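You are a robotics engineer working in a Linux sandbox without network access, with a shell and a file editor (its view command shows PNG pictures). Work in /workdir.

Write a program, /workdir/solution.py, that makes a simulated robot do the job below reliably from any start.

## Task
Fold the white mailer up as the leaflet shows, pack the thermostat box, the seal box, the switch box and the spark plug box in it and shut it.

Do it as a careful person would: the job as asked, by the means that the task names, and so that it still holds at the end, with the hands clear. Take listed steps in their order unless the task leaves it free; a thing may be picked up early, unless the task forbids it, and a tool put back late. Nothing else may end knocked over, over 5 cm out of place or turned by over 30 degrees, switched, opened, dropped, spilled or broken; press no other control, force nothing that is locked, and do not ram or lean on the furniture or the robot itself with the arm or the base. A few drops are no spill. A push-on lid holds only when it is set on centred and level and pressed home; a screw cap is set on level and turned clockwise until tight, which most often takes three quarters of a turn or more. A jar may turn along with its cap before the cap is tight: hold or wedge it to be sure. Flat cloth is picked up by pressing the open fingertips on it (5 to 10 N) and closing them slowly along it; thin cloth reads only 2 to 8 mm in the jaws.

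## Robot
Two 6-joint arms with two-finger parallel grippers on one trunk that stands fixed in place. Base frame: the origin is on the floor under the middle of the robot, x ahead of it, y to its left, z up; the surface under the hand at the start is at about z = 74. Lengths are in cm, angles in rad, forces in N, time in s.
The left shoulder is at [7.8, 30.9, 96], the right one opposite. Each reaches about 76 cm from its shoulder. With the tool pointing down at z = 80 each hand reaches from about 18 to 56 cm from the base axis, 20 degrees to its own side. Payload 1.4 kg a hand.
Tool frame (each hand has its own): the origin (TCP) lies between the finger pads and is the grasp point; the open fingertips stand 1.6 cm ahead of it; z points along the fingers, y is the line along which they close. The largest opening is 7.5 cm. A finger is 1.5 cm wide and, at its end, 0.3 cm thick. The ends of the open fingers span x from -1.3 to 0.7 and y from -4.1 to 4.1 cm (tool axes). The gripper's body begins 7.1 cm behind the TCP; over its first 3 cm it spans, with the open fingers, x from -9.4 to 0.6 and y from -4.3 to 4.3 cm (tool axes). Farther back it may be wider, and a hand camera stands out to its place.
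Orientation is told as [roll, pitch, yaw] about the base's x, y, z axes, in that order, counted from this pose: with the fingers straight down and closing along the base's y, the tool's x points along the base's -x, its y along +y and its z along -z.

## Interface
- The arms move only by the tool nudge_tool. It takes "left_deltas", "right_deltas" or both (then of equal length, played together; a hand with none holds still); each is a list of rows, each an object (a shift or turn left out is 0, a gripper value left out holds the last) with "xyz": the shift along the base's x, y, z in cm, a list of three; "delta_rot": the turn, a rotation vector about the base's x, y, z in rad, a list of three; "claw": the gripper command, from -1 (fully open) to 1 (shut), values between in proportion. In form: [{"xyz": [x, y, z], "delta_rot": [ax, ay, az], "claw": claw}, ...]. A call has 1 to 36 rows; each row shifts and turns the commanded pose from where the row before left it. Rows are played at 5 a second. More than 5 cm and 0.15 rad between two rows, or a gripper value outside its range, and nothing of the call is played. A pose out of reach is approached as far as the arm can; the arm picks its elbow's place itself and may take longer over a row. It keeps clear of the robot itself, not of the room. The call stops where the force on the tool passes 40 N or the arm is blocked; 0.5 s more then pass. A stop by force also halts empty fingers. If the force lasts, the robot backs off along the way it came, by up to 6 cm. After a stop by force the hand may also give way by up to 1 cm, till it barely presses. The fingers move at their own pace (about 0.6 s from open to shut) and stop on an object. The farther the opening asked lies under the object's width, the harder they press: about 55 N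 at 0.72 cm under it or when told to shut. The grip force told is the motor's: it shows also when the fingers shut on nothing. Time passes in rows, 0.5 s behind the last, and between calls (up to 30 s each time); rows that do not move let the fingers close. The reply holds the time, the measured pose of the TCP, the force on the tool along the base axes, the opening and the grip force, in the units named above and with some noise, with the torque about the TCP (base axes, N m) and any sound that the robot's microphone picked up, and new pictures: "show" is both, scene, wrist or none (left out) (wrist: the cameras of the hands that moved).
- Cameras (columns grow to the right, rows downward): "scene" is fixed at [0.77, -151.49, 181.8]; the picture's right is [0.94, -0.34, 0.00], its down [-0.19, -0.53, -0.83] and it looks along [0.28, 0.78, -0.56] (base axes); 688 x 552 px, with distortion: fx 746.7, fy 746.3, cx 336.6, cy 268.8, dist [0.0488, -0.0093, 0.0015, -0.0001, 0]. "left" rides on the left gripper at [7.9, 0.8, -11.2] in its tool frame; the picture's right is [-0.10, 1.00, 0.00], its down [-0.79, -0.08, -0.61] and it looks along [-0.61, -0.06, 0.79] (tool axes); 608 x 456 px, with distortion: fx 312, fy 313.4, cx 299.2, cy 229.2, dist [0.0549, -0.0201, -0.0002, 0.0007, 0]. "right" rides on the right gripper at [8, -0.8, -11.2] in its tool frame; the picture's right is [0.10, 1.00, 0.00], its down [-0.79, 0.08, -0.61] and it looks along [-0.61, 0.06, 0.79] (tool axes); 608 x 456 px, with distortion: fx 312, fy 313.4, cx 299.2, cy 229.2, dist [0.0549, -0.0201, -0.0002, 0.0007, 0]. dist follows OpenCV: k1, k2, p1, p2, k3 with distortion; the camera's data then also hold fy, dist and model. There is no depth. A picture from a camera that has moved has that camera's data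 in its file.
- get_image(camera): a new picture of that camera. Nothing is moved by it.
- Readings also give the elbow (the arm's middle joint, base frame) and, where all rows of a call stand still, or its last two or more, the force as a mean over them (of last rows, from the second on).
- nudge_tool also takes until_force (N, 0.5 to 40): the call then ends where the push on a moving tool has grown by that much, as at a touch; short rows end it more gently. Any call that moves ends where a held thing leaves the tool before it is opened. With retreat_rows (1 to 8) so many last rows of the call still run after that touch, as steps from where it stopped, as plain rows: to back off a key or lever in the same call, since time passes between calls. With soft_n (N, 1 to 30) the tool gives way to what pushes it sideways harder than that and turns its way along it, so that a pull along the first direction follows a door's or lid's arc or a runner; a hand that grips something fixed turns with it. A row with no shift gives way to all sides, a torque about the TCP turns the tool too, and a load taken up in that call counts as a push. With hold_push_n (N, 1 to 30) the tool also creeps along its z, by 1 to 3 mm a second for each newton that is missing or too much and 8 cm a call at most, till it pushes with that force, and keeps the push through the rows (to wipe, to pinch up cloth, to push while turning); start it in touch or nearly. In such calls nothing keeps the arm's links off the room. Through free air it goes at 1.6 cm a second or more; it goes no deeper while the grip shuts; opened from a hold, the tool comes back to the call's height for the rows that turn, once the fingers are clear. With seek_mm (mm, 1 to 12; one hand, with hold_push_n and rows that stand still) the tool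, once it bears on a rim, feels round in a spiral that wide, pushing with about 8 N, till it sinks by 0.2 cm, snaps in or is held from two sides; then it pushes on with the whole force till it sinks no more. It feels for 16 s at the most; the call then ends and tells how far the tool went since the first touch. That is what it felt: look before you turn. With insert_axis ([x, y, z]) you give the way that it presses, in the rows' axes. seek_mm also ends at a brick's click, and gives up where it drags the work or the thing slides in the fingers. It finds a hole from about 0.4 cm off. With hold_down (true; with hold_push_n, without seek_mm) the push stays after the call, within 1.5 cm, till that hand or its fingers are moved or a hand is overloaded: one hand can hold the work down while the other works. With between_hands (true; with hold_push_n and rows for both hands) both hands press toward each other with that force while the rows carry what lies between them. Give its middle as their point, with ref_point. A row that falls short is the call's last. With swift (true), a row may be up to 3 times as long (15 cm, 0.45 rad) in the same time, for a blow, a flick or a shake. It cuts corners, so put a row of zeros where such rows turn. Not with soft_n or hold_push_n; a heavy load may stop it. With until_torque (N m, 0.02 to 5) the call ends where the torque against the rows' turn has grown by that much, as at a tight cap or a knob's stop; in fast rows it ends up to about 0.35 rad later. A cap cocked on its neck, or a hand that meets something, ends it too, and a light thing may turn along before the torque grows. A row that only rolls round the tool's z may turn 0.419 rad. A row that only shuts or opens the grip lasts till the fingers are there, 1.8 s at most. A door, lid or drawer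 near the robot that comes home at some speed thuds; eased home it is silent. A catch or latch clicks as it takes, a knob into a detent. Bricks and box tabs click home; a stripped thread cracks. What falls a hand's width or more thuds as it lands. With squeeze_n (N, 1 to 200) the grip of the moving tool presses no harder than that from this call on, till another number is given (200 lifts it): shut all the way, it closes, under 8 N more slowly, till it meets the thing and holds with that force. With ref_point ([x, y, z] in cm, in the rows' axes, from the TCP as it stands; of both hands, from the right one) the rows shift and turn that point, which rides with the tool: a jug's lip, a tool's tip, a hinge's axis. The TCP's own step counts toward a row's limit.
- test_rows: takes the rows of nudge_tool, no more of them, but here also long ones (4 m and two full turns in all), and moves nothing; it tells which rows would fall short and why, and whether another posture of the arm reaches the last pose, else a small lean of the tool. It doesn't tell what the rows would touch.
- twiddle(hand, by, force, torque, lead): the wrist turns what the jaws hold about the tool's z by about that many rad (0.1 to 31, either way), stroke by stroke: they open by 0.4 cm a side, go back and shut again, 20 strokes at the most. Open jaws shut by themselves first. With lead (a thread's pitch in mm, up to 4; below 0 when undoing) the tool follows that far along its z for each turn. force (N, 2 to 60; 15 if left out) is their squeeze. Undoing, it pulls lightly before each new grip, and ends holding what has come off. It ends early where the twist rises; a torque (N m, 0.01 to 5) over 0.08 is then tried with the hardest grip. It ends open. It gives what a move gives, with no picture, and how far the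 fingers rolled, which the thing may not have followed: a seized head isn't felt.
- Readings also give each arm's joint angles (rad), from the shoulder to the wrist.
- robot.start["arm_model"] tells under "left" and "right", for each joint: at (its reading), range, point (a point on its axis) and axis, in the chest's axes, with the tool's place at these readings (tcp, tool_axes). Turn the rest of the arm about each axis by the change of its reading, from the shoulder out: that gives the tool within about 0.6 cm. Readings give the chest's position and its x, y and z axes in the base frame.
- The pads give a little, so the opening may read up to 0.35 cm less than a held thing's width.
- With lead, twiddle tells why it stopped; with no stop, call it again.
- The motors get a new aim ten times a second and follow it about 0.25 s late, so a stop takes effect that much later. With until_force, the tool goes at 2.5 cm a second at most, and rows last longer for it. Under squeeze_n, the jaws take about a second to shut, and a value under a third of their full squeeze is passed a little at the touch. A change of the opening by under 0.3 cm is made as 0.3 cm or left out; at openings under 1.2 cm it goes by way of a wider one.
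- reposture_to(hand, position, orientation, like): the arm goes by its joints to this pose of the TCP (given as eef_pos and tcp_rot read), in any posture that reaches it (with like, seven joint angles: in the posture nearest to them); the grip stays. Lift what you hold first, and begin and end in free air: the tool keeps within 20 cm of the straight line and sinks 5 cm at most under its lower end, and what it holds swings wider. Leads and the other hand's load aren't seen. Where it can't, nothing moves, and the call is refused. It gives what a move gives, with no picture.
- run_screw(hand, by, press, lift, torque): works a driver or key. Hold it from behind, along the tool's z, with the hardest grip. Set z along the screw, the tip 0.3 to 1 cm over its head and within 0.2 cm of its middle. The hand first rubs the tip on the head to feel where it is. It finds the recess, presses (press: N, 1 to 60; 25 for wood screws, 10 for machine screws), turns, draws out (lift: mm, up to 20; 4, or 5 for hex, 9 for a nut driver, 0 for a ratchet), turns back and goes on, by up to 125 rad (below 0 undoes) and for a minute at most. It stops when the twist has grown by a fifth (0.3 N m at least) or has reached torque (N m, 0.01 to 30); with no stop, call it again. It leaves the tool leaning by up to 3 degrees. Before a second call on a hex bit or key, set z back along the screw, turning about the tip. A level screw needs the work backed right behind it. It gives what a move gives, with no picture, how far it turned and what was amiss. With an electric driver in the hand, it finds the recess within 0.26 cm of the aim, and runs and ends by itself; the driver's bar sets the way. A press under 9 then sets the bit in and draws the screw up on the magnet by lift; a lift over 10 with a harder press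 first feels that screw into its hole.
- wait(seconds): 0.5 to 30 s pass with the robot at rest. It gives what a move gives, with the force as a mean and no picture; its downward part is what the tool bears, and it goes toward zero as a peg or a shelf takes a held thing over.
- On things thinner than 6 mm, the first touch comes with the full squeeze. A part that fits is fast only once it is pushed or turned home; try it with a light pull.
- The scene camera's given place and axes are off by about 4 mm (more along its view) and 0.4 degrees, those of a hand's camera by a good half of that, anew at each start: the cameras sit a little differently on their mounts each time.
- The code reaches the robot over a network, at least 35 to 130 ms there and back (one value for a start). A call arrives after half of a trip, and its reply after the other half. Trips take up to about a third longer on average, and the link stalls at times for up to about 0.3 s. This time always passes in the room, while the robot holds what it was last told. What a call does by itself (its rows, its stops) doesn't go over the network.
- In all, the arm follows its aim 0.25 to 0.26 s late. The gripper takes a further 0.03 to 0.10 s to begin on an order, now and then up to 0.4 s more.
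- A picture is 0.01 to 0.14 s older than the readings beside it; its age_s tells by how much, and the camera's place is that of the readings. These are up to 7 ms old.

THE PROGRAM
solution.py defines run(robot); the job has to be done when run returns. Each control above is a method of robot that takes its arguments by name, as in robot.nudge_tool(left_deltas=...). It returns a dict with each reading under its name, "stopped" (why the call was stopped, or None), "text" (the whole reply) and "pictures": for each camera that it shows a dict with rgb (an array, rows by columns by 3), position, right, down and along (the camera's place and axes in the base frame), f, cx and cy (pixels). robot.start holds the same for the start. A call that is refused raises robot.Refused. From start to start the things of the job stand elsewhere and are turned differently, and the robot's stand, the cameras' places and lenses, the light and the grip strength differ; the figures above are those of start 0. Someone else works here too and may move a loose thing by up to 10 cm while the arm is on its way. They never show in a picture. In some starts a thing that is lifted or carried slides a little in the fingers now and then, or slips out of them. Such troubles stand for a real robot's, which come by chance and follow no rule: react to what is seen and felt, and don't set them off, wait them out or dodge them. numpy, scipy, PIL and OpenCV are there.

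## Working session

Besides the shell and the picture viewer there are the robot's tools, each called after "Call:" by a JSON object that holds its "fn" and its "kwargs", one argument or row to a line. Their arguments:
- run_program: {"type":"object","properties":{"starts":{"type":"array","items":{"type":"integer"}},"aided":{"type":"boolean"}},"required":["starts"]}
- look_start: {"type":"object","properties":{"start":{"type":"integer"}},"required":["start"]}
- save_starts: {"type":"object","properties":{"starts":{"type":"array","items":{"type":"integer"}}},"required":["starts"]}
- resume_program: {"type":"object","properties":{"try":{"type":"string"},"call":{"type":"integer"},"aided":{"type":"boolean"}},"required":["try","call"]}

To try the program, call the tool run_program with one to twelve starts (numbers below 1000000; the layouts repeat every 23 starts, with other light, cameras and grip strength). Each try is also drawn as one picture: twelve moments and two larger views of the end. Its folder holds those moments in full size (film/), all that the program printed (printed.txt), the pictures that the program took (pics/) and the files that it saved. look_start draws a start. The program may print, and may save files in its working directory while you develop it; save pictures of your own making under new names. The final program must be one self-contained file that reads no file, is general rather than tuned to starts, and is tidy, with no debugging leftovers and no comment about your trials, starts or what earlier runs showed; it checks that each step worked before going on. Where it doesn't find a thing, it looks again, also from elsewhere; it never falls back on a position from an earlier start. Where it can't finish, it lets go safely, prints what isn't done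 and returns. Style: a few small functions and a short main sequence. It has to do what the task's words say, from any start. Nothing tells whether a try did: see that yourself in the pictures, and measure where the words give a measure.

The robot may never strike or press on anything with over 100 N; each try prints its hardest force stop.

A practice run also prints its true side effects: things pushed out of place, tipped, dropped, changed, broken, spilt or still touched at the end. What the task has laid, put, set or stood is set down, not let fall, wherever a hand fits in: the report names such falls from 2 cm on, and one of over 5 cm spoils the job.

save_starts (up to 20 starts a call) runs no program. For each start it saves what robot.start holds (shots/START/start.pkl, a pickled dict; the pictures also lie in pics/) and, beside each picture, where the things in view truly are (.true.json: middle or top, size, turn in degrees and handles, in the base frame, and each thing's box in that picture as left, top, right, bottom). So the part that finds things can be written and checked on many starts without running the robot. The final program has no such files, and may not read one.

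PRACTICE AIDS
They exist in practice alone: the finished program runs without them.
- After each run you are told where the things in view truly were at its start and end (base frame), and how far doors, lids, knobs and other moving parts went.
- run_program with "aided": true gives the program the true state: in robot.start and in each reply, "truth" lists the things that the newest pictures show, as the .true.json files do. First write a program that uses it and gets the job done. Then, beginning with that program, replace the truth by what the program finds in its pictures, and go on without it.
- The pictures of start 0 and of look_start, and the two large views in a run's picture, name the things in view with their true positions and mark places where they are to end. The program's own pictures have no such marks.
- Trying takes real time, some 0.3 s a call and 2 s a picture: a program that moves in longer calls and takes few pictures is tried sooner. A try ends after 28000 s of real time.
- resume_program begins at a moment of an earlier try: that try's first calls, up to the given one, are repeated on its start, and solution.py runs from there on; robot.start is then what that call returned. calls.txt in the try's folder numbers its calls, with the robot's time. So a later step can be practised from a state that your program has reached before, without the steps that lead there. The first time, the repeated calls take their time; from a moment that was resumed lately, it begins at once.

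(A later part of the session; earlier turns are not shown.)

```bash
cd /workdir; ./lg 1 | sed -n '/CHECKPOINT place/,/^==/p' | sed 's/ t=[0-9]*//;s/ F \[[^]]*\]//'
```

```text
CHECKPOINT place 33
# front
shut A [0.95 0.27 -0.24] B [-5.93 0.25 -0.48] op 6.88 g 10 [38.8, 1.5] yaw -6.0 
45 A [0.69 0.2 -0.1] B [-3.09 0.22 2.42] op 4.54 g 0 [38.8, 1.5] yaw -6.0 F=7
shut A [0.95 -0.04 -0.21] B [-5.83 -0. -0.45] op 6.79 g 14 [38.8, 1.6] yaw -6.0 F=7
45 A [0.39 -0.1 -0.1] B [-4.09 -0.04 2.91] op 5.40 g 15 [38.9, 2.0] yaw -7.0 F=41
under tip [4.57 0.1 0.39] err [-0.03 0.1 0.04] op 0.00 [38.8, 2.3] yaw -7.0 F=18
 r [3.21 0.08 3.29] e [0.09 -0.08 -0.05] load 21.3 [38.8, 2.3] yaw -7.0 F=46
 r [0.45 0.18 4.91] e [0.2 -0.18 -0.33] load 18.6 [38.8, 2.3] yaw -7.0 F=87
 r [-2.35 -0.16 4.09] e [0.08 0.16 -0.07] load 17.6 [38.8, 2.3] yaw -7.0 F=123
 r [-3.51 -0.16 2.9] e [-0.34 0.16 -0.34] load 53.5 [38.8, 2.3] yaw -7.0 F=143 Lfe=-14 Rfe=-14
 r [-3.72 -0.2 2.48] e [-0.3 0.2 -0.2] load 58.2 [38.8, 2.3] yaw -7.0 F=148 Lfe=-32 Rfe=-32
 r [-3.91 -0.18 2.18] e [-0.11 0.18 0.1] load 57.4 [38.8, 2.3] yaw -7.0 F=154 Lfe=-52 Rfe=-52
held [38.8, 2.3] yaw -7.0 F=159 Lfe=-70 Rfe=-70
back [38.8, 2.3] yaw -7.0 F=91 Lfe=-37 Rfe=-37
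look [38.8, 2.3] yaw -7.0 F=91 Rfe=-37
CHECKPOINT front 71
# back
shut A [1.4 -0.26 -0.28] B [-5.42 -0.28 -0.47] op 6.82 g 13 [38.8, 2.4] yaw -7.0 
45 A [1.23 -0.23 -0.19] B [-3.78 -0.19 2.91] op 5.89 g 4 [38.8, 2.3] yaw -7.0 T=42
under tip [20.09 0.01 -0.02] err [0.32 -0.05 -0.27] op 0.00 [38.8, 2.2] yaw -7.0 F=84 Lfe=-37 Rfe=-37 T=16
 l [15.57 -0.13 7.65] e [-0.35 0.13 -0.07] load 30.5 [38.8, 2.2] yaw -7.0 B=18 F=84 Lfe=-37 Lid=13 Rfe=-37 T=23
 l [4.72 0.28 11.18] e [0.5 -0.28 -1.49] load 8.3 [38.8, 2.2] yaw -7.0 B=39 F=84 Lfe=-37 Lid=52 Rfe=-37 T=17
 >> None ['the right forearm leant on something, up to 6 N']
 l [0.07 0.16 7.71] e [-0.46 -0.16 -1.7] load 23.3 [38.8, 2.2] yaw -7.0 B=76 F=84 Lid=45 Rfe=-37 T=15
 >> None ['the right forearm leant on something, up to 14 N']
 l [-3.3 0.08 7.27] e [0.82 -0.08 -3.36] load 49.8 [38.8, 2.1] yaw -7.0 B=107 F=80 Lid=22 T=-46
 >> None ['the right forearm leant on something, up to 5 N']
 l [-3.31 -0.22 3.88] e [0.37 0.22 -0.31] load 39.2 [38.8, 2.1] yaw -7.0 B=129 F=80 Lid=-24 Rfe=-37
holder out [38.5, 1.0] yaw -8.0 B=126 F=78 Lid=-2 T=-21
 l [-4.28 0.51 1.9] e [0.27 -0.51 0.38] load 49.0 [38.1, 0.2] yaw -8.0 B=137 F=78 Lbe=-2 Rbe=-2 T=-20
 l [-4.3 0.47 1.87] e [0.28 -0.47 0.41] load 42.6 [38.1, 0.2] yaw -8.0 B=138 F=78 Lbe=-4 Rbe=-4 T=-20
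 l [-4.31 0.47 1.88] e [0.29 -0.47 0.4] load 36.2 [38.1, 0.2] yaw -8.0 B=138 F=78 Lbe=-5 Rbe=-5 T=-20
held [38.1, 0.2] yaw -8.0 B=138 F=78 Lbe=-6 Rbe=-6 T=-20
back [38.0, -1.0] yaw -7.0 B=79 F=78 Lfe=-31 Rbe=-1 Rfe=-31 T=-20
look [38.0, -1.0] yaw -7.0 B=79 F=78 Lbe=-1 Lfe=-31 Rfe=-31 T=-20
CHECKPOINT back 103
# turn
grip 0.23
look [40.1, -0.3] yaw -90.0 B=77 F=90 Lbe=-1 Lfe=-31 Rfe=-31
CHECKPOINT turn 110
# ears_right
 r [3.26 -0.66 2.8] e [0.26 0.66 -1.49] load 2.4 [40.1, -0.3] yaw -90.0 B=77 F=90 Lfe=-31 Rbe=-1 Rfe=-33
 r [1.56 -0.36 3.41] e [0.13 0.36 -0.42] load 0.8 [40.1, -0.3] yaw -90.0 F=90 Lfe=-31 Rbe=-1 Rfe=-33
 r [-0.48 0.11 2.97] e [-0.21 -0.11 0.39] load 1.2 [40.1, -0.3] yaw -90.0 F=90 Lfe=-31 Rbe=-1 Rfe=-33
 r [-2.54 0.23 1.68] e [-0.18 -0.23 0.41] load 0.3 [40.1, -0.3] yaw -90.0 B=77 F=90 Lfe=-31 Rbe=-1 Rfe=-33
 r [-2.73 0.15 1.92] e [-0.06 -0.15 0.07] load 0.1 [40.1, -0.3] yaw -90.0 B=77 F=90 Lfe=-31 Rbe=-1 Rfe=-33
held [40.1, -0.3] yaw -90.0 B=77 F=90 Lfe=-31 Rbe=-1 Rfe=-33
back [40.1, -0.3] yaw -90.0 B=77 F=90 Lfe=-31 Rbe=-1 Rfe=-33
 r [3.44 -1.05 2.43] e [0.08 1.05 -1.12] load 4.0 [40.1, -0.3] yaw -90.0 tilt 1 B=87 F=90 Lfe=-31 Rbe=40 Rfe=-33
 r [1.81 -0.53 3.39] e [-0.13 0.53 -0.41] load 3.9 [40.1, -0.3, 74.3] yaw -90.0 tilt 1 B=78 F=91 Lfe=-31 Rbe=70 Rfe=-33
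 r [-0.66 -0.35 3.69] e [-0.02 0.35 -0.33] load 4.6 [40.1, -0.3] yaw -90.0 B=74 F=90 Lfe=-31 Rbe=108 Rfe=-33
 r [-2.63 0.39 1.78] e [-0.09 -0.39 0.31] load 3.2 [40.1, -0.3] yaw -90.0 B=63 F=90 Lfe=-31 Rbe=142 Rfe=-33
 r [-2.72 0.46 1.62] e [-0.07 -0.46 0.37] load 1.4 [40.1, -0.3] yaw -90.0 B=62 F=90 Lfe=-31 Rbe=143 Rfe=-33
held [40.1, -0.3] yaw -90.0 B=62 F=90 Lfe=-31 Rbe=144 Rfe=-33
back [40.1, -0.3] yaw -90.0 B=62 F=90 Lfe=-31 Rbe=83 Rfe=-33
look [40.1, -0.3] yaw -90.0 B=62 F=90 Lfe=-31 Rbe=83 Rfe=-33
CHECKPOINT ears_right 129
# ears_left
grip 0.22
look [40.2, -0.3] yaw -90.0 B=62 F=90 Lfe=-31 Rbe=83 Rfe=-33
 l [3.26 -0.5 2.85] e [0.26 0.5 -1.55] load 2.2 [40.2, -0.3] yaw -90.0 F=90 Lfe=-31 Rbe=83 Rfe=-33
 l [1.38 -0.17 3.47] e [0.3 0.17 -0.48] load 0.0 [40.2, -0.3] yaw -90.0 F=90 Lfe=-31 Rbe=83 Rfe=-33
 l [-0.63 0.21 3.23] e [-0.06 -0.21 0.13] load 0.1 [40.2, -0.3] yaw -90.0 F=90 Lfe=-31 Rbe=83 Rfe=-33
 l [-2.62 0.21 1.96] e [-0.1 -0.21 0.13] load 0.0 [40.2, -0.3] yaw -90.0 B=62 F=90 Lfe=-31 Rbe=83 Rfe=-33
 l [-2.69 0.03 2.12] e [-0.1 -0.03 -0.13] load 0.6 [40.2, -0.3] yaw -90.0 B=62 F=90 Lfe=-31 Rbe=83 Rfe=-33
held [40.2, -0.3] yaw -90.0 B=62 F=90 Lfe=-31 Rbe=83 Rfe=-33
back [40.2, -0.3] yaw -90.0 F=90 Lfe=-31 Rbe=83 Rfe=-33
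 l [3.66 -0.45 2.01] e [-0.14 0.45 -0.71] load 5.4 [40.2, -0.3] yaw -90.0 F=90 Lbe=44 Lfe=-31 Rbe=83 Rfe=-33
 l [1.1 -0.33 3.42] e [0.58 0.33 -0.43] load 2.3 [40.2, -0.3] yaw -90.0 F=90 Lbe=84 Lfe=-31 Rbe=83 Rfe=-33
 l [-0.93 -0.14 3.44] e [0.25 0.14 -0.08] load 1.0 [40.2, -0.3] yaw -90.0 B=64 F=89 Lbe=112 Lfe=-31 Rbe=83 Rfe=-33
 l [-2.78 -0.14 2.16] e [0.06 0.14 -0.07] load 1.4 [40.2, -0.3] yaw -90.0 B=61 F=89 Lbe=144 Rbe=83 Rfe=-33
 l [-2.94 -0.01 1.92] e [0.15 0.01 0.07] load 0.0 [40.2, -0.3] yaw -90.0 B=60 F=89 Lbe=147 Rbe=83 Rfe=-33
held [40.2, -0.3] yaw -90.0 B=60 F=89 Lbe=148 Rbe=83 Rfe=-33
back [40.2, -0.3] yaw -90.0 F=89 Lbe=85 Lfe=-31 Rbe=83 Rfe=-33
look [40.2, -0.3] yaw -90.0 F=89 Lbe=85 Lfe=-31 Rbe=83 Rfe=-33
CHECKPOINT ears_left 157
# side_left
lifted [40.1, -0.2, 75.5] yaw -90.0 tilt 15 B=60 F=74 Lfe=-31 Rbe=83 Rfe=-33
under [40.3, -1.1, 75.5] yaw -91.0 tilt 12 B=61 F=78 Lfe=-31 Li=2 Lo=4 Lt=2 Rbe=83 Rfe=-33
down [40.4, -1.1] yaw -91.0 B=61 F=90 Lfe=-31 Li=6 Lo=10 Lt=7 Rbe=83 Rfe=-33
 l [6.17 -0.19 8.51] e [1.02 0.19 -0.98] load 0.4 [40.4, -1.1] yaw -91.0 F=90 Lbe=85 Lfe=-31 Li=8 Lo=46 Lt=9 Rbe=83 Rfe=-33
 l [-0.1 -0.19 10.53] e [0.18 0.19 -0.12] load 0.0 [40.4, -1.1] yaw -91.0 F=90 Lbe=85 Lfe=-50 Li=8 Lo=80 Lt=10 Rbe=83 Rfe=-33
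 l [-4.15 -0.56 9.72] e [1.6 0.56 -0.26] load 6.7 [40.4, -1.1] yaw -91.0 F=90 Lbe=89 Lfe=-68 Li=13 Lo=90 Lt=32 Rbe=83 Rfe=-33
 l [-3.54 -0.31 7.54] e [0.99 0.43 -0.03] load 2.8 [40.5, -1.1] yaw -91.0 F=90 Lbe=86 Lfe=-57 Li=13 Lo=84 Lt=65 Rbe=83 Rfe=-33
 l [-2.56 -0.11 6.08] e [0.8 0.2 -0.83] load 8.8 [40.5, -1.1] yaw -91.0 F=90 Lbe=86 Lfe=-49 Li=18 Lo=79 Lt=80 Rbe=83 Rfe=-33
 l [-2.18 -0.03 5.88] e [0.46 0.09 -2.73] load 17.7 [40.5, -1.1] yaw -91.0 F=90 Lbe=92 Lfe=-55 Li=16 Lo=84 Lt=79 Rbe=83 Rfe=-33
 l [-1.69 -0.15 5.31] e [0.92 0.19 -3.44] load 24.3 [40.5, -1.1] yaw -91.0 F=90 Lbe=104 Lfe=-68 Li=11 Lo=90 Lt=78 Rbe=83 Rfe=-33
pinch 0.00 tip [-1.93 0.81 5.79] err [-1.58 0.8 3.77] op 0.00 [40.6, -1.1] yaw -92.0 F=90 Lbe=106 Lfe=-69 Li=10 Lo=90 Lt=79 Rbe=83 Rfe=-33
open [40.6, -1.1] yaw -92.0 F=90 Lbe=102 Lfe=-64 Li=8 Lo=88 Lt=81 Rbe=83 Rfe=-33
away [40.6, -1.1] yaw -92.0 B=62 F=90 Lfe=-38 Li=6 Lt=45 Rbe=83 Rfe=-33
look [40.6, -1.1] yaw -92.0 B=62 F=90 Lfe=-38 Li=6 Lt=45 Rbe=83 Rfe=-33
CHECKPOINT side_left 177
# side_right
grip 0.25
look [40.5, -1.2] yaw -93.0 B=62 F=88 Lbe=85 Lfe=-38 Li=6 Lo=49 Lt=45 Rbe=83 Rfe=-33
lifted [40.1, -1.2, 75.8] yaw -94.0 tilt 17 B=63 F=72 Lbe=85 Lfe=-38 Li=6 Lo=49 Lt=45 Rfe=-33
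under [40.1, -0.7, 75.8] yaw -94.0 tilt 16 F=73 Lbe=85 Lfe=-38 Li=6 Lo=49 Lt=45 Rfe=-33 Ro=2
down [40.4, -0.4] yaw -93.0 F=90 Lbe=85 Lfe=-38 Li=6 Lo=49 Lt=45 Rfe=-33 Ri=4 Ro=9 Rt=4
 r [6.49 -0.09 8.22] e [0.7 0.09 -0.69] load 6.9 [40.4, -0.4] yaw -93.0 F=90 Lbe=85 Lfe=-38 Li=6 Lo=49 Lt=45 Rfe=-33 Ri=8 Ro=42 Rt=9
 r [-0.11 -0.21 10.48] e [0.2 0.21 -0.07] load 3.1 [40.4, -0.4] yaw -93.0 F=90 Lfe=-38 Li=6 Lo=49 Lt=45 Rbe=84 Rfe=-50 Ri=8 Ro=80 Rt=10
 r [-3.96 -0.47 9.71] e [1.4 0.47 -0.25] load 8.8 [40.4, -0.4] yaw -93.0 F=90 Lfe=-38 Li=6 Lo=49 Lt=45 Rbe=89 Rfe=-68 Ri=13 Ro=90 Rt=33
 r [-3.39 -0.3 7.55] e [0.83 0.42 -0.04] load 5.5 [40.4, -0.4] yaw -93.0 F=90 Lfe=-38 Li=6 Lo=49 Lt=45 Rbe=86 Rfe=-56 Ri=14 Ro=83 Rt=68
 r [-2.42 -0.15 6.18] e [0.66 0.24 -0.93] load 12.2 [40.4, -0.4] yaw -93.0 F=90 Lfe=-38 Li=6 Lo=49 Lt=45 Rbe=85 Rfe=-53 Ri=21 Ro=81 Rt=78
 r [-1.86 0.05 5.91] e [0.14 0.01 -2.76] load 20.5 [40.4, -0.4] yaw -93.0 F=90 Lfe=-38 Li=6 Lo=49 Lt=45 Rbe=86 Rfe=-59 Ri=23 Ro=84 Rt=77
 r [-1.03 2.08 5.58] e [0.26 -2.05 -3.71] load 24.8 [40.4, -0.4] yaw -93.0 F=90 Lfe=-38 Lo=49 Lt=45 Rbe=87 Rfe=-61 Ri=36 Ro=85 Rt=73
pinch 0.97 tip [-1.32 2.36 6.03] err [-1.03 2.36 4.07] op 0.97 [40.4, -0.4] yaw -93.0 F=90 Lfe=-38 Lo=49 Lt=45 Rbe=95 Rfe=-73 Ri=59 Ro=90 Rt=67
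open [40.4, -0.4] yaw -93.0 F=90 Lfe=-38 Li=6 Lo=49 Lt=45 Rbe=88 Ri=37 Ro=86 Rt=62
away [40.4, -0.4] yaw -93.0 B=64 F=90 Lbe=85 Lfe=-38 Li=6 Lo=49 Lt=45 Rfe=-41 Ri=28 Rt=41
look [40.4, -0.4] yaw -93.0 B=64 F=90 Lbe=85 Lfe=-38 Li=6 Lo=49 Lt=45 Rfe=-41 Ri=28 Rt=41
CHECKPOINT side_right 205
```

```bash
cd /workdir && ls -la && wc -l *.py && cat mk lg
```

```text
total 314132
drwxr-xr-x  7 agent agent      4096 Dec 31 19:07 .
drwxr-xr-x 22 root  root       4096 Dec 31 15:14 ..
drwxr-xr-x  2 agent agent      4096 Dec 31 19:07 __pycache__
-rw-r--r--  1 agent agent       965 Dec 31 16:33 ana1.py
-rw-r--r--  1 agent agent      1105 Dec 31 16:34 ana2.py
-rw-r--r--  1 agent agent      1108 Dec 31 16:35 ana3.py
-rw-r--r--  1 agent agent      1008 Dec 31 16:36 ana4.py
-rw-r--r--  1 agent agent       930 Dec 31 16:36 ana5.py
-rw-r--r--  1 agent agent      2164 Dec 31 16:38 ana6.py
-rw-r--r--  1 agent agent      1089 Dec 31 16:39 ana7.py
-rw-r--r--  1 agent agent      1108 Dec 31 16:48 ana8.py
-rw-r--r--  1 agent agent       831 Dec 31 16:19 cam.py
-rw-r--r--  1 agent agent      9750 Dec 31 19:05 core.py
-rw-r--r--  1 agent agent      8537 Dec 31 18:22 core_old.py
-rw-r--r--  1 agent agent      8266 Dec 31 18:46 core_v2.py
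-rw-r--r--  1 agent agent      3806 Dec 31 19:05 dev.py
-rw-r--r--  1 agent agent      1490 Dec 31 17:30 e1.py
-rw-r--r--  1 agent agent      1840 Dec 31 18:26 e10.py
-rw-r--r--  1 agent agent       697 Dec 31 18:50 e11.py
-rw-r--r--  1 agent agent       716 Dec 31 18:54 e12.py
-rw-r--r--  1 agent agent      2417 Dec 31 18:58 e13.py
-rw-r--r--  1 agent agent      2858 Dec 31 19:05 e14.py
-rw-r--r--  1 agent agent      2343 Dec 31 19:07 e15.py
-rw-r--r--  1 agent agent      1926 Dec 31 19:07 e16.py
-rw-r--r--  1 agent agent      2016 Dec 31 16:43 e2.py
-rw-r--r--  1 agent agent      1491 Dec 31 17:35 e3.py
-rw-r--r--  1 agent agent      1541 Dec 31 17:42 e4.py
-rw-r--r--  1 agent agent      1798 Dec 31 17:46 e5.py
-rw-r--r--  1 agent agent      1864 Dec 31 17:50 e6.py
-rw-r--r--  1 agent agent      1868 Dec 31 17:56 e7.py
-rw-r--r--  1 agent agent      2058 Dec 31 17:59 e8.py
-rw-r--r--  1 agent agent      2571 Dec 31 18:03 e9.py
-rw-r--r--  1 agent agent 158467292 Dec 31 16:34 fits.pkl
-rw-r--r--  1 agent agent 158438240 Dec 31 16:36 fits2.pkl
-rw-r--r--  1 agent agent       931 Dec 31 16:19 geo.py
-rw-r--r--  1 agent agent      2350 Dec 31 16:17 kin.py
-rwxr-xr-x  1 agent agent       174 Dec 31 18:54 lg
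-rw-r--r--  1 agent agent       295 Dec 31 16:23 lib0.py
-rw-r--r--  1 agent agent      2012 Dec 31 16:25 lib1.py
-rwxr-xr-x  1 agent agent       344 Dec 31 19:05 mk
-rw-r--r--  1 agent agent      3750 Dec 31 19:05 mock.py
-rw-r--r--  1 agent agent      1810 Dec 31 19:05 model.py
-rw-r--r--  1 agent agent   4492966 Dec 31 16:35 mosaic.pkl
-rw-r--r--  1 agent agent      4602 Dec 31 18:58 moves.py
drwxr-xr-x  2 agent agent      4096 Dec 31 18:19 pics
-rw-r--r--  1 agent agent        94 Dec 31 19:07 r.py
drwxr-xr-x 38 agent agent      4096 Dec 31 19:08 runs
-rw-r--r--  1 agent agent      3206 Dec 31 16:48 shape.py
drwxr-xr-x 35 agent agent      4096 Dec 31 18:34 shots
-rw-r--r--  1 agent agent       633 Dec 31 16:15 show_truth.py
-rw-r--r--  1 agent agent     27189 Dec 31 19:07 solution.py
drwxr-xr-x  3 agent agent      4096 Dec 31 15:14 start0
-rw-r--r--  1 agent agent      4133 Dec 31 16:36 vis.py
    16 ana1.py
    24 ana2.py
    21 ana3.py
    21 ana4.py
    18 ana5.py
    38 ana6.py
    20 ana7.py
    23 ana8.py
    14 cam.py
   180 core.py
   166 core_old.py
   156 core_v2.py
    74 dev.py
    28 e1.py
    38 e10.py
    18 e11.py
    19 e12.py
    46 e13.py
    49 e14.py
    42 e15.py
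    32 e16.py
    37 e2.py
    28 e3.py
    28 e4.py
    34 e5.py
    37 e6.py
    37 e7.py
    38 e8.py
    47 e9.py
    18 geo.py
    50 kin.py
     6 lib0.py
    42 lib1.py
    65 mock.py
    27 model.py
    93 moves.py
     1 r.py
    71 shape.py
    13 show_truth.py
   498 solution.py
    74 vis.py
  2287 total
#!/bin/bash
# usage: [CK=runs/x/ck_name.pkl] ./mk files
cat core.py model.py dev.py "$@" > solution.py
if [ -n "$CK" ]; then echo "RESUME='$(base64 -w0 $CK)'" >> solution.py; python3 -c "import pickle;print('call',pickle.load(open('$CK','rb'))['n'])"; fi
python3 -m py_compile solution.py && python3 mock.py ${MS:-9} | grep -E "MOCK|FAIL|time"
#!/bin/bash
for d in $(ls -d runs/* | tail -${1:-1}); do echo == $d; cat $d/log.txt | sed 's/tilt 0//;s/, 74\.[12]//;s/  */ /g;s/\[ /[/g;s/ \]/]/g' | grep -E "${2:-.}"; done
```

```bash
cd /workdir && cat core.py model.py
```

```text
import numpy as np, cv2, pickle, time, re
from scipy.spatial.transform import Rotation as Rot
np.set_printoptions(precision=2,suppress=True,linewidth=200)
D=np.pi/180
R0=np.diag([-1.,1,-1])
JOINTS=[0,1,3,4,5,6]
KP=np.array([80,80,80,10,10,10.])
TIP=np.array([.15,0,1.6])
TABLE=74.
def rod(a,t):
    K=np.array([[0,-a[2],a[1]],[a[2],0,-a[0]],[-a[1],a[0],0]])
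    return np.eye(3)+np.sin(t)*K+(1-np.cos(t))*K@K
def frame(p,R=np.eye(3)):
    T=np.eye(4);T[:3,:3]=R;T[:3,3]=p;return T
def expR(v): return cv2.Rodrigues(np.asarray(v,float))[0]
def logR(R): return Rot.from_matrix(R).as_rotvec()
def se3(v): return frame(v[:3],expR(v[3:]))
def inv(T): return frame(-T[:3,:3].T@T[:3,3],T[:3,:3].T)
def tf(T,P): return np.asarray(P,float)@T[:3,:3].T+T[:3,3]
def Rx(a): return rod((1,0,0),a*D)
def Ry(a): return rod((0,1,0),a*D)
def Rz(a): return rod((0,0,1),a*D)
def planar(x,y,yaw,z=TABLE): return frame([x,y,z],Rz(yaw))
def aim(heading,lean,spin=0): return Rz(heading)@Ry(-lean)@Rz(spin)@R0
def rpy2R(r): return Rot.from_euler('xyz',r).as_matrix()@R0
def R2rpy(R): return Rot.from_matrix(R@R0.T).as_euler('xyz')
def between(A,B,u): return frame(A[:3,3]*(1-u)+B[:3,3]*u,expR(u*logR(B[:3,:3]@A[:3,:3].T))@A[:3,:3])
def gap(A,B): return np.linalg.norm(A[:3,3]-B[:3,3]),np.linalg.norm(logR(B[:3,:3]@A[:3,:3].T))
class Fail(Exception): pass
class Arm:
    def __init__(s,robot,name):
        st=robot if isinstance(robot,dict) else robot.start
        s.robot=robot;s.name=name;m=st['arm_model'][name]
        s.at=np.array(m['at'])[JOINTS];s.rng=np.array(m['range'])[JOINTS]
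        C=np.array(st['chest axes']).T;c=np.array(st['chest position'])
        s.pt=np.array(m['point'])[JOINTS]@C.T+c;s.ax=np.array(m['axis'])[JOINTS]@C.T
        s.ax/=np.linalg.norm(s.ax,axis=1)[:,None]
        s.home=frame(C@np.array(m['tcp'])+c,Rot.from_matrix(C@np.array(m['tool_axes']).T).as_matrix())
        s.x=np.zeros((5,6));s.q=s.at.copy();s.qd=s.q.copy();s.side=np.zeros(6);s.play=np.zeros(6)
        s.cmd=s.home.copy();s.claw=-1.;s.wrench=np.zeros(6);s.load=0.
        s.dead=np.array([[-7,-26,-15,-18,-13,-13],[5,19,16,10,12,11]])/1000
    def chain(s,q):
        R=np.eye(3);t=np.zeros(3);P=np.empty((6,3));A=np.empty((6,3))
        for i in range(6):
            P[i]=R@s.pt[i]+t;A[i]=R@s.ax[i]
            Ri=cv2.Rodrigues(s.ax[i]*(q[i]-s.at[i]))[0]
            t=t+R@(s.pt[i]-Ri@s.pt[i]);R=R@Ri
        return frame(t,R)@s.home,P,A
    def gravity(s,q):
        T,P,A=s.chain(q)
        c=np.array([(P[1]+P[2])/2,(P[2]+P[3])/2,P[3],P[4],P[5],tf(T,[-4,0,-9])])
        m=np.array([1.2,.9,.35,.4,.4,.6])[None]*(np.array([2,3,3,4,5,6])[None]>np.arange(6)[:,None])
        lever=(m@c-m.sum(1)[:,None]*P)/100
        return 9.81*(A[:,1]*lever[:,0]-A[:,0]*lever[:,1])
    def tcp(s,q,x=None,play=None,g=None):
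        x=s.x if x is None else x
        dq=(x[0]+x[2]*(s.gravity(q) if g is None else g)+x[3]*(s.play if play is None else play))/1000
        return se3(x[4]*[.1,.1,.1,.001,.001,.001])@s.chain(q+dq)[0]
    def tip(s,q=None): return s.tcp(s.q if q is None else q)@frame(TIP)
    def jac(s,q):
        T,P,A=s.chain(q);return np.vstack([np.cross(A,tf(T,TIP)-P).T,A.T])
    def ik(s,T,q=None,n=60):
        q=(s.qd if q is None else q).copy();W=np.array([.05,.05,.05,1,1,1])
        for k in range(n):
            C=s.tip(q);e=np.r_[T[:3,3]-C[:3,3],logR(T[:3,:3]@C[:3,:3].T)]*W
            if np.abs(e).max()<2e-4: break
            J=s.jac(q)*W[:,None];dq=J.T@np.linalg.solve(J@J.T+2e-4*np.eye(6),e)
            q=np.clip(q+dq*min(1,.4/np.abs(dq).max()),s.rng[:,0]+.04,s.rng[:,1]-.04)
        return q,np.abs(e).max()<3e-3
    def solve(s,T):
        d=T[:3,3]-s.pt[0]
        for q in [s.qd]+[np.array([-np.arctan2(d[1],d[0]),.5,1.4,1.,1.57,t]) for t in (0,-1.6,1.6)]:
            q,ok=s.ik(T,q,30)
            if ok: return q
    def give(s,n):
        J=s.jac(s.q)[:3];return n@(J/KP/100)@J.T@n
    def read(s,r):
        q=np.array(r[s.name+'_joint angles'])[JOINTS]
        s.play=np.clip(s.play+(q-s.q)/.004,-1,1);s.q=q
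        s.opening=r[s.name+'_opening'];s.force=np.array(r[s.name+'_ft_force'])
    def order(s,q,side,wrench):
        lag=s.dead.mean(0)+side*(s.dead[1]-s.dead[0])/2
        return np.clip(q+lag+s.jac(q).T@wrench/100/KP,s.rng[:,0]+.005,s.rng[:,1]-.005)
def claw_of(w): return float(np.clip(1-w/3.75,-1,1))
class Step:
    """Tip pose and force, given in a frame that may be mirrored; finger picks the pad that stands at p."""
    def __init__(s,B,p,R,F=(0,0,0),w=None,finger=0,ask=None,rows=1,M=(0,0,0),along=(0,0,0)):
        hand=np.sign(np.linalg.det(B[:3,:3]));pad=R@[0,finger*(w or 0)/2,0]
        s.T=B@frame(p-pad,R)@np.diag([1,hand,1,1])
        s.wrench=np.r_[B[:3,:3]@F,hand*B[:3,:3]@(np.cross(pad,F)+M)]
        s.w=w if ask is None else ask;s.rows=rows;s.along=B[:3,:3]@along;s.B=B
WORLD=np.eye(4)
MIRROR=np.diag([-1.,1,1,1])
class Bot:
    def __init__(s,robot):
        s.robot=robot;s.L=Arm(robot,'left');s.R=Arm(robot,'right');s.last=robot.start
        for a in (s.L,s.R): a.read(robot.start)
    def took(s,r):
        s.last=r
        for a in (s.L,s.R): a.read(r)
        return r
    def travel(s,goals,speed=18.,**kw):
        plans={}
        for a,st in goals.items():
            q=a.solve(st.T)
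            if q is None: raise Fail('%s out of reach %s'%(a.name,st.T[:3,3]))
            n=int(max(gap(a.tip(a.qd),st.T)[0]/speed/.2,np.abs(q-a.qd).max()/.12))+2
            u=np.linspace(0,1,n+1)[:,None];end=a.claw if st.w is None else claw_of(st.w)
            plans[a]=np.r_[a.qd,a.wrench,a.claw]*(1-u)+np.r_[q,st.wrench,end]*u
        return s.play(plans,**kw)
    def plan(s,a,steps,speed):
        """joint target, wrench and claw, one set per row"""
        T=a.tip(a.qd);q=a.qd;rows=[np.r_[q,a.wrench,a.claw]]
        for st in steps:
            d,t=gap(T,st.T);n=max(st.rows,int(np.ceil(max(d,t*22)/(speed*.2)-1e-6)))
            a0=rows[-1][6:];a1=np.r_[st.wrench+np.r_[a.load*st.along,0,0,0],a0[-1] if st.w is None else claw_of(st.w)]
            for k in range(1,n+1):
                q,ok=a.ik(between(T,st.T,k/n),q)
                if not ok: raise Fail('%s out of reach %s %s'%(a.name,st.T[:3,3],q))
                rows.append(np.r_[q,a0+(a1-a0)*k/n])
            T=st.T
        return np.array(rows)
    def both(s,moves,speed=3.,**kw):
        return s.play({a:s.plan(a,steps,speed) for a,steps in moves.items()},**kw)
    def play(s,plans,rest=1,**kw):
        n=max(len(P) for P in plans.values())-1;orders={}
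        for a,P in plans.items():
            u=np.linspace(0,len(P)-1,n+1);P=np.stack([np.interp(u,np.arange(len(P)),c) for c in P.T],1);Q=P[:,:6];O=[]
            for k in range(1,n+1):
                a.side=np.clip(a.side+np.clip((Q[min(k+1,n)]-Q[k-1])/.0015,-1,1),-1,1)
                O.append((a.order(Q[k],a.side,P[k,6:12]),P[k,12],Q[k]))
            orders[a]=O+[O[-1]]*rest
            a.moved=Q[-1]-Q[max(0,n-4)];a.qd=Q[-1];a.wrench=P[-1,6:12];a.qc,a.claw=O[-1][:2]
        return s.send(orders,**kw)
    def follow(s,moves,load,most,chunk=3,speed=6.,**kw):
        for a in moves: a.load=a.load if load is None else load
        for i in range(0,len(next(iter(moves.values()))),chunk):
            part={a:steps[i:i+chunk] for a,steps in moves.items()};s.both(part,speed,rest=0,**kw)
            for a,steps in part.items():
                st=steps[-1];n=st.along;e=(st.T-a.tip())[:3,3]
                a.load=float(np.clip(a.load+.7*(e@n)/a.give(n),0,most))
                state(s,'  %s %s e %s load %.1f F %s'%(a.name[0],tf(inv(st.B),a.tip()[:3,3]),st.B[:3,:3].T@e,a.load,st.B[:3,:3].T@a.force))
    def move(s,a,*steps,free=False,**kw):
        r=s.both({a:steps},**kw)
        if free: s.learn(a)
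        return r
    def send(s,orders,**kw):
        rows={a:[] for a in orders}
        for k in range(len(next(iter(orders.values())))):
            G={a:a.chain(O[k][0])[0] for a,O in orders.items()}
            m=int(max(max(gap(a.cmd,G[a])[0]/4.8,gap(a.cmd,G[a])[1]/.145) for a in G))+1
            for a in G:
                rows[a]+=[{'xyz':list((G[a][:3,3]-a.cmd[:3,3])/m),'delta_rot':list(logR(G[a][:3,:3]@a.cmd[:3,:3].T)/m),'claw':float(orders[a][k][1])}]*m
                a.cmd=G[a]
                if MOCK: s.robot.r.ideal.setdefault(a.name,[]).extend([orders[a][k][2] if len(orders[a][k])>2 else a.qd]*m)
        for i in range(0,len(next(iter(rows.values()))),36):
            r=s.took(s.robot.nudge_tool(**{a.name+'_deltas':v[i:i+36] for a,v in rows.items()},**kw))
            extra=[t for t in r['text'].split('\n') if t and not t.startswith(('left_','right_','chest','clock','left joints','right joints'))]
            if extra: log('  >>',r['stopped'],extra)
            if r['stopped'] or 'out of reach' in r['text']: raise Fail('short')
        return r
    def learn(s,a):
        e=a.qc-a.q
        for j in range(6):
            if abs(a.moved[j])>.004 and abs(a.side[j])==1:
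                k=int(a.side[j]>0);a.dead[k,j]+=.6*(np.clip(e[j],a.dead[k,j]-.01,a.dead[k,j]+.01)-a.dead[k,j])
    def settle(s,a,tol=.0025,n=4):
        goal=a.qd.copy()
        for i in range(n):
            e=goal-a.q;big=np.abs(e)>tol*np.array([.6,.6,1,2,2,4])
            if not big.any(): break
            side=np.where(big,np.sign(e),0);qc=a.order(np.where(big,goal,a.q),side,a.wrench)
            s.send({a:[(qc,a.claw)]*3});a.qc=qc;a.side=side
            for j in np.where(big)[0]: a.dead[int(side[j]>0),j]+=.7*np.clip(goal[j]-a.q[j],-.01,.01)
        return i
    def grip(s,a,w,**kw):
        a.claw=claw_of(w);s.took(s.robot.nudge_tool(**{a.name+'_deltas':[{'claw':a.claw}]*2},**kw))
    def wait(s,t): s.took(s.robot.wait(seconds=t))
    def look(s,cam):
        r=s.robot.get_image(camera=cam);s.truth=r.get('truth');return r['pictures'][cam]
def both_sides(half): return half+[(-x,y) for x,y in half[::-1]]
EAR=[(8.49,5.4),(12.9,5.4),(13.3,5.85),(13.3,9.13),(10.85,10.55),(8.49,10.72)]
# panel: parent, a point of its crease, the heading in which it lies from the crease, outline; all in the flat blank
PANELS={
 'base':(None,(0,0),0,both_sides([(8.83,-5.15),(8.83,5.15)])),
 'F':('base',(0,-5.15),-90,both_sides([(8.49,-10.85),(8.49,-5.15)])),
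 'B':('base',(0,5.15),90,both_sides([(8.49,5.15),(8.49,10.95)])),
 'Lid':('B',(0,10.95),90,both_sides([(7.72,10.95),(7.72,20.91)])),
 'T':('Lid',(0,20.91),90,both_sides([(7.35,20.91),(7.35,23.8),(6.66,25.43),(5.03,26.1)]))}
for side,sg in (('R',1),('L',-1)):
    for name,parent,x,shape in (('fe','F',8.49,[(x,-y) for x,y in EAR]),('be','B',8.49,EAR),
        ('o','base',8.83,[(8.83,-5.24),(14.64,-5.24),(14.64,5.24),(8.83,5.24)]),
        ('t',side+'o',14.64,[(14.64,-4.8),(15.32,-4.8),(15.32,4.8),(14.64,4.8)]),
        ('i',side+'t',15.32,[(15.32,-4.8),(20.95,-4.55),(20.95,4.55),(15.32,4.8)]),
        ('w','Lid',7.72,[(7.72,11.2),(8.9,11.42),(10,12.03),(11.1,13.1),(12.7,15.42),(12.7,18.5),(7.72,20.15)])):
        PANELS[side+name]=(parent,(sg*x,0),90-90*sg,[(sg*x,y) for x,y in shape])
def crease(name,angles,flat=False):
    """Frame on a crease, in the base's frame: x runs out along the unfolded flap, z the way it folds."""
    parent,p,heading,_=PANELS[name]
    return folded(parent,angles)@frame([*p,.15],Rz(heading))
def folded(name,angles):
    """Where the flat blank's points of this panel go."""
    parent,p,heading,_=PANELS[name]
    if parent is None: return np.eye(4)
    return crease(name,angles)@frame([0,0,0],Ry(-angles.get(name,0)))@inv(frame([*p,.15],Rz(heading)))
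def solid(name,angles):
    return tf(folded(name,angles),[(x,y,z) for x,y in PANELS[name][3] for z in (0,.3)])
```

```bash
cd /workdir && cat dev.py moves.py r.py
```

```text
def log(*a):
    if MOCK: return
    with open('log.txt','a') as f: print(*a,file=f)
import os
MOCK=os.path.exists('mock.py')
VAR={708.5:0,624.6:1,734.0:2,718.0:3,674.4:4}
def now(bot,B=None,tag='look'):
    bot.look('scene');state(bot,tag,bot.truth)
    for x in things(bot.truth or []):
        if x['name']=='white mailer': return planar(x['centre'][0],x['centre'][1],x['yaw'])
    return B
X9={'right':np.array([[-6.91,-18.08,4.78,-6.92,-18.07,-18.56],[-0.36,-0.92,0.38,4.36,-2.9,-4.01],[0,0.78,0.86,7.19,1.43,0],[-2.36,-0.63,-0.48,-1.2,-1.14,-1.44],[0]*6]),
'left':np.array([[-1.75,1.02,3.11,-16.45,-7.82,-57.26],[-2.3,-0.28,1.65,0.89,3.43,9.83],[0,0.53,0.9,4.72,1.27,0.05],[-3.69,-1.71,-0.58,-0.94,-2.15,-0.05],[0]*6])}
SHORT={'front wall':'F','back wall':'B','lid':'Lid','tuck flap':'T','front ear':'fe','back ear':'be','outer wall':'o','wall top':'t','inner wall':'i','lid wing':'w'}
def things(t): return t['things'] if isinstance(t,dict) else t
def state(bot,tag='',t=None):
    t=t or bot.last.get('truth')
    if not t: log(tag);return
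    out={};m=''
    for x in things(t):
        n=x['name']
        if n=='white mailer': m='%s yaw %s tilt %s'%(x['centre'],x['yaw'],x['tilt'])
        elif 'now' in x:
            n=n[13:];pre=''
            if n.startswith(('left','right')): pre=n[0].upper();n=n.split(' ',1)[1]
            out[pre+SHORT[n]]=x['now']
    log('%-14s t=%.0f'%(tag,bot.last['clock']),m,' '.join('%s=%.0f'%(k,v) for k,v in sorted(out.items()) if abs(v)>=1))
def err(bot,a,B=np.eye(4)):
    return 'tip %s err %s F %s op %.2f'%((inv(B)@a.tip())[:3,3],B[:3,:3].T@(a.tip()[:3,3]-a.tip(a.qd)[:3,3]),B[:3,:3].T@a.force,a.opening)
def ang(bot,name):
    for x in things(bot.last['truth']):
        if x['name']=='white mailer '+name: return x['now']
def pose(bot):
    for x in things(bot.last['truth']):
        if x['name']=='white mailer': return planar(x['centre'][0],x['centre'][1],x['yaw'])
RESUME=None
class Counted:
    def __init__(s,robot,n=0): s.r=robot;s.n=n;s.Refused=robot.Refused;s.start=robot.start
    def __getattr__(s,k):
        def f(*a,**kw): s.n+=1;return getattr(s.r,k)(*a,**kw)
        return f
def checkpoint(bot,name,**extra):
    if MOCK: return
    keep=lambda a:{k:v for k,v in a.__dict__.items() if k!='robot'}
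    st={k:v for k,v in bot.robot.start.items() if k not in('pictures','truth','text')}
    pickle.dump(dict(L=keep(bot.L),R=keep(bot.R),n=bot.robot.n,start=st,extra=extra,name=name),open('ck_%s.pkl'%name,'wb'));log('CHECKPOINT',name,bot.robot.n)
def setup(robot):
    robot=Counted(robot)
    if RESUME:
        import base64
        ck=pickle.loads(base64.b64decode(RESUME));first=robot.start;robot.start=ck['start'];robot.n=ck['n']
        bot=Bot(robot);bot.L.__dict__.update(ck['L']);bot.R.__dict__.update(ck['R']);bot.at=ck['name'];bot.extra=ck['extra']
        if MOCK: robot.r.restore(bot)
        return bot,bot.L,bot.R
    bot=Bot(robot);bot.at=None;bot.extra={}
    for a in (bot.L,bot.R): a.x=X9[a.name]
    return bot,bot.L,bot.R
def stages(robot,*fs,stop=None):
    bot,L,R=setup(robot);S=bot.extra;go=bot.at is None
    if go: S['v']=VAR.get(robot.start['pictures']['scene']['f'],0)
    try:
        for f in fs:
            if go: log('#',f.__name__);f(bot,L,R,S);checkpoint(bot,f.__name__,**S)
            go=go or f.__name__==bot.at
    except (Fail,robot.Refused) as e: print('FAIL',e);log('FAIL',e)
def expect(bot,B,angles,skip=()):
    if MOCK: bot.robot.r.mailer={k:tf(B,solid(k,angles)) for k in PANELS if k not in skip and k!='base'} if B is not None else None
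def angles_true(bot,A):
    for x in things(bot.truth or []):
        if 'now' in x:
            n=x['name'][13:];pre=''
            if n.startswith(('left','right')): pre=n[0].upper();n=n.split(' ',1)[1]
            A[pre+SHORT[n]]=x['now']
    return A
FLOOR=planar(0,0,0)
HIGH=15.
def V(*a): return np.array(a,float)
def lifted(st,dz,w=None):
    T=st.T.copy();T[2,3]+=dz;return bare(T,st.w if w is None else w)
def bare(T,w=None): return Step(WORLD,T[:3,3],T[:3,:3],ask=w)
def radial(a,p): d=p-a.pt[0];return np.arctan2(d[1],d[0])/D
def rest_step(a):
    sg=1 if a.name=='left' else -1
    return Step(FLOOR,V(36,sg*34,20),aim(0,0))
def rise(bot,arms,z,**kw):
    moves={}
    for a in arms:
        T=a.tip(a.qd);T[2,3]=max(T[2,3],TABLE+z);moves[a]=[bare(T)]
    bot.both(moves,speed=12,rest=0,**kw)
def unload(bot,a):
    """take the force off"""
    bot.move(a,bare(a.tip(a.qd)),rest=0)
def grasp_pose(a,p,yaw,z):
    """tool pose for a box whose long side points along yaw"""
    for lean in (0,15,25,35,45):
        best=None
        for h in (yaw,yaw+180):
            for spin in (0,180):
                st=Step(FLOOR,V(p[0],p[1],z),aim(h,lean,spin));q=a.solve(st.T)
                if q is not None and a.solve(lifted(st,9).T) is not None and (best is None or abs(q[5])<best[0]): best=(abs(q[5]),h,lean,spin)
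        if best: return best[1:]
    raise Fail('box out of reach')
def move_box(bot,a,p,yaw,size,to,N=10):
    h,lean,spin=grasp_pose(a,p,yaw,.6)
    st=Step(FLOOR,V(p[0],p[1],.6),aim(h,lean,spin),w=7.5)
    bot.travel({a:lifted(st,8)})
    bot.move(a,st,speed=7,free=True)
    bot.grip(a,0,squeeze_n=N);log('box grip',a.opening,size,bot.last[a.name+'_grip_force'])
    rise(bot,[a],4.5)
    d=Step(FLOOR,V(to[0],to[1],.55),aim(h,lean,spin))
    bot.move(a,lifted(d,4),speed=15,rest=0)
    bot.move(a,d,speed=6)
    bot.grip(a,7.5,squeeze_n=200)
    rise(bot,[a],10)
def drag(bot,B0,B1,P=14,mu=.42):
    """slide the blank from pose B0 to B1 under the shut fingertips of both hands"""
    side=between(B0,B1,.5)[:3,:3].T@V(0,1,0)
    def spot(d): return d*min(13.5,11.5/max(abs(d[0]),.01) if abs(d[1])>.25 else 99,9.3/max(-d[1],.01))+V(0,0,.3)
    spots={bot.L:spot(side),bot.R:spot(-side)}
    def at(a,u,z=0,press=0,go=0):
        p=tf(between(B0,B1,u),spots[a]);d=np.linalg.norm((p-a.pt[0])[:2])
        v=tf(between(B0,B1,u+.01),spots[a])-p;v/=np.linalg.norm(v)+1e-9
        h=radial(a,p);lean=np.clip((d-36)*1.3,5,40)
        return Step(WORLD,p+V(0,0,z),aim(h,lean,-h),V(0,0,-press),w=0,along=go*v)
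    bot.travel({a:at(a,0,7) for a in spots})
    for a in spots: a.load=P*mu
    bot.both({a:[at(a,0,1),at(a,0),at(a,0,0,P),at(a,0,0,P,1)] for a in spots},speed=6,rest=0)
    bot.follow({a:[at(a,u,0,P,1) for u in np.linspace(0,1,10)[1:]] for a in spots},P*mu,P*.7,speed=7)
    bot.both({a:[at(a,1),at(a,1,8)] for a in spots},speed=10,rest=0)
def peel(bot,a,B,hinge,heading,length,spin,N=12,P=21,top=45,tilt=0,dwell=2):
    """hinge: local xy on crease; heading: local direction from edge to crease"""
    C=B@frame([*hinge,0],Rz(heading));sg=np.sign(spin)
    inside=7.5-.55-length
    def S(rho,w,z=0,press=0,**k):
        return Step(C,V(inside,0,.3+z),Ry(rho-2.3)@Rx(tilt)@aim(0,0,spin),V(0,0,-press),w,-sg,**k)
    def tell(t):
        T=inv(C)@a.tip();m=np.sign(np.linalg.det(C));state(bot,'%s A %s B %s op %.2f g %.0f'%(t,tf(T,[0,-m*sg*a.opening/2,0]),tf(T,[0,m*sg*a.opening/2,0]),a.opening,bot.last[a.name+'_grip_force']))
    bot.travel({a:S(0,7.5,7)})
    for attempt in range(3):
        bot.move(a,S(0,7.5,2.5),S(0,7.5,1.5),speed=6,free=True);bot.settle(a)
        bot.move(a,S(0,7.5),S(0,7.5,0,P,rows=3,M=V(0,-20,0)),speed=2)
        bot.move(a,S(0,6.9,0,P,M=V(0,-20,0),ask=0),rest=4,squeeze_n=N);tell('shut')
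        steps=[]
        for t in np.linspace(0,top,10)[1:]*D:
            v=V(inside+length*np.cos(t),length*np.sin(t));w=np.linalg.norm(v);rho=np.arctan2(v[1],v[0])/D
            steps.append(S(rho,w,0,P,M=V(0,30,0),ask=length-1.2))
        bot.move(a,*steps,speed=8,rest=0);tell(top)
        held=a.opening>length-.8
        if held: bot.wait(dwell)
        bot.move(a,S(rho,7.5,0,P),S(rho,7.5),S(rho,7.5,3),squeeze_n=200,rest=0,speed=8)
        if held or MOCK: return
    raise Fail('peel')
def hold(bot,a,B,p,R,F,w=0,via=8):
    st=Step(B,p,R,w=w)
    bot.travel({a:lifted(st,via)})
    bot.move(a,lifted(st,1),speed=8,rest=0)
    bot.move(a,st,Step(B,p,R,F,w,rows=3),speed=3)
def let_go(bot,a,z=10):
    T=a.tip(a.qd);U=T.copy();U[2,3]=TABLE+z
    bot.move(a,bare(T),bare(U),speed=12,rest=0)
def arc(C,path):
    """C: origin on the crease, x out along the flat flap, z the way it folds; path rows: angle, radius, tool axes"""
    steps=[]
    for th,r,R in path:
        out=V(np.cos(th*D),0,np.sin(th*D));n=V(-out[2],0,out[0])
        steps.append(Step(C,r*out-.45*n,R,along=n/r))
    return steps
def run(robot): stages(robot,place,front,back,turn,ears_right,ears_left,side_left,side_right)
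```

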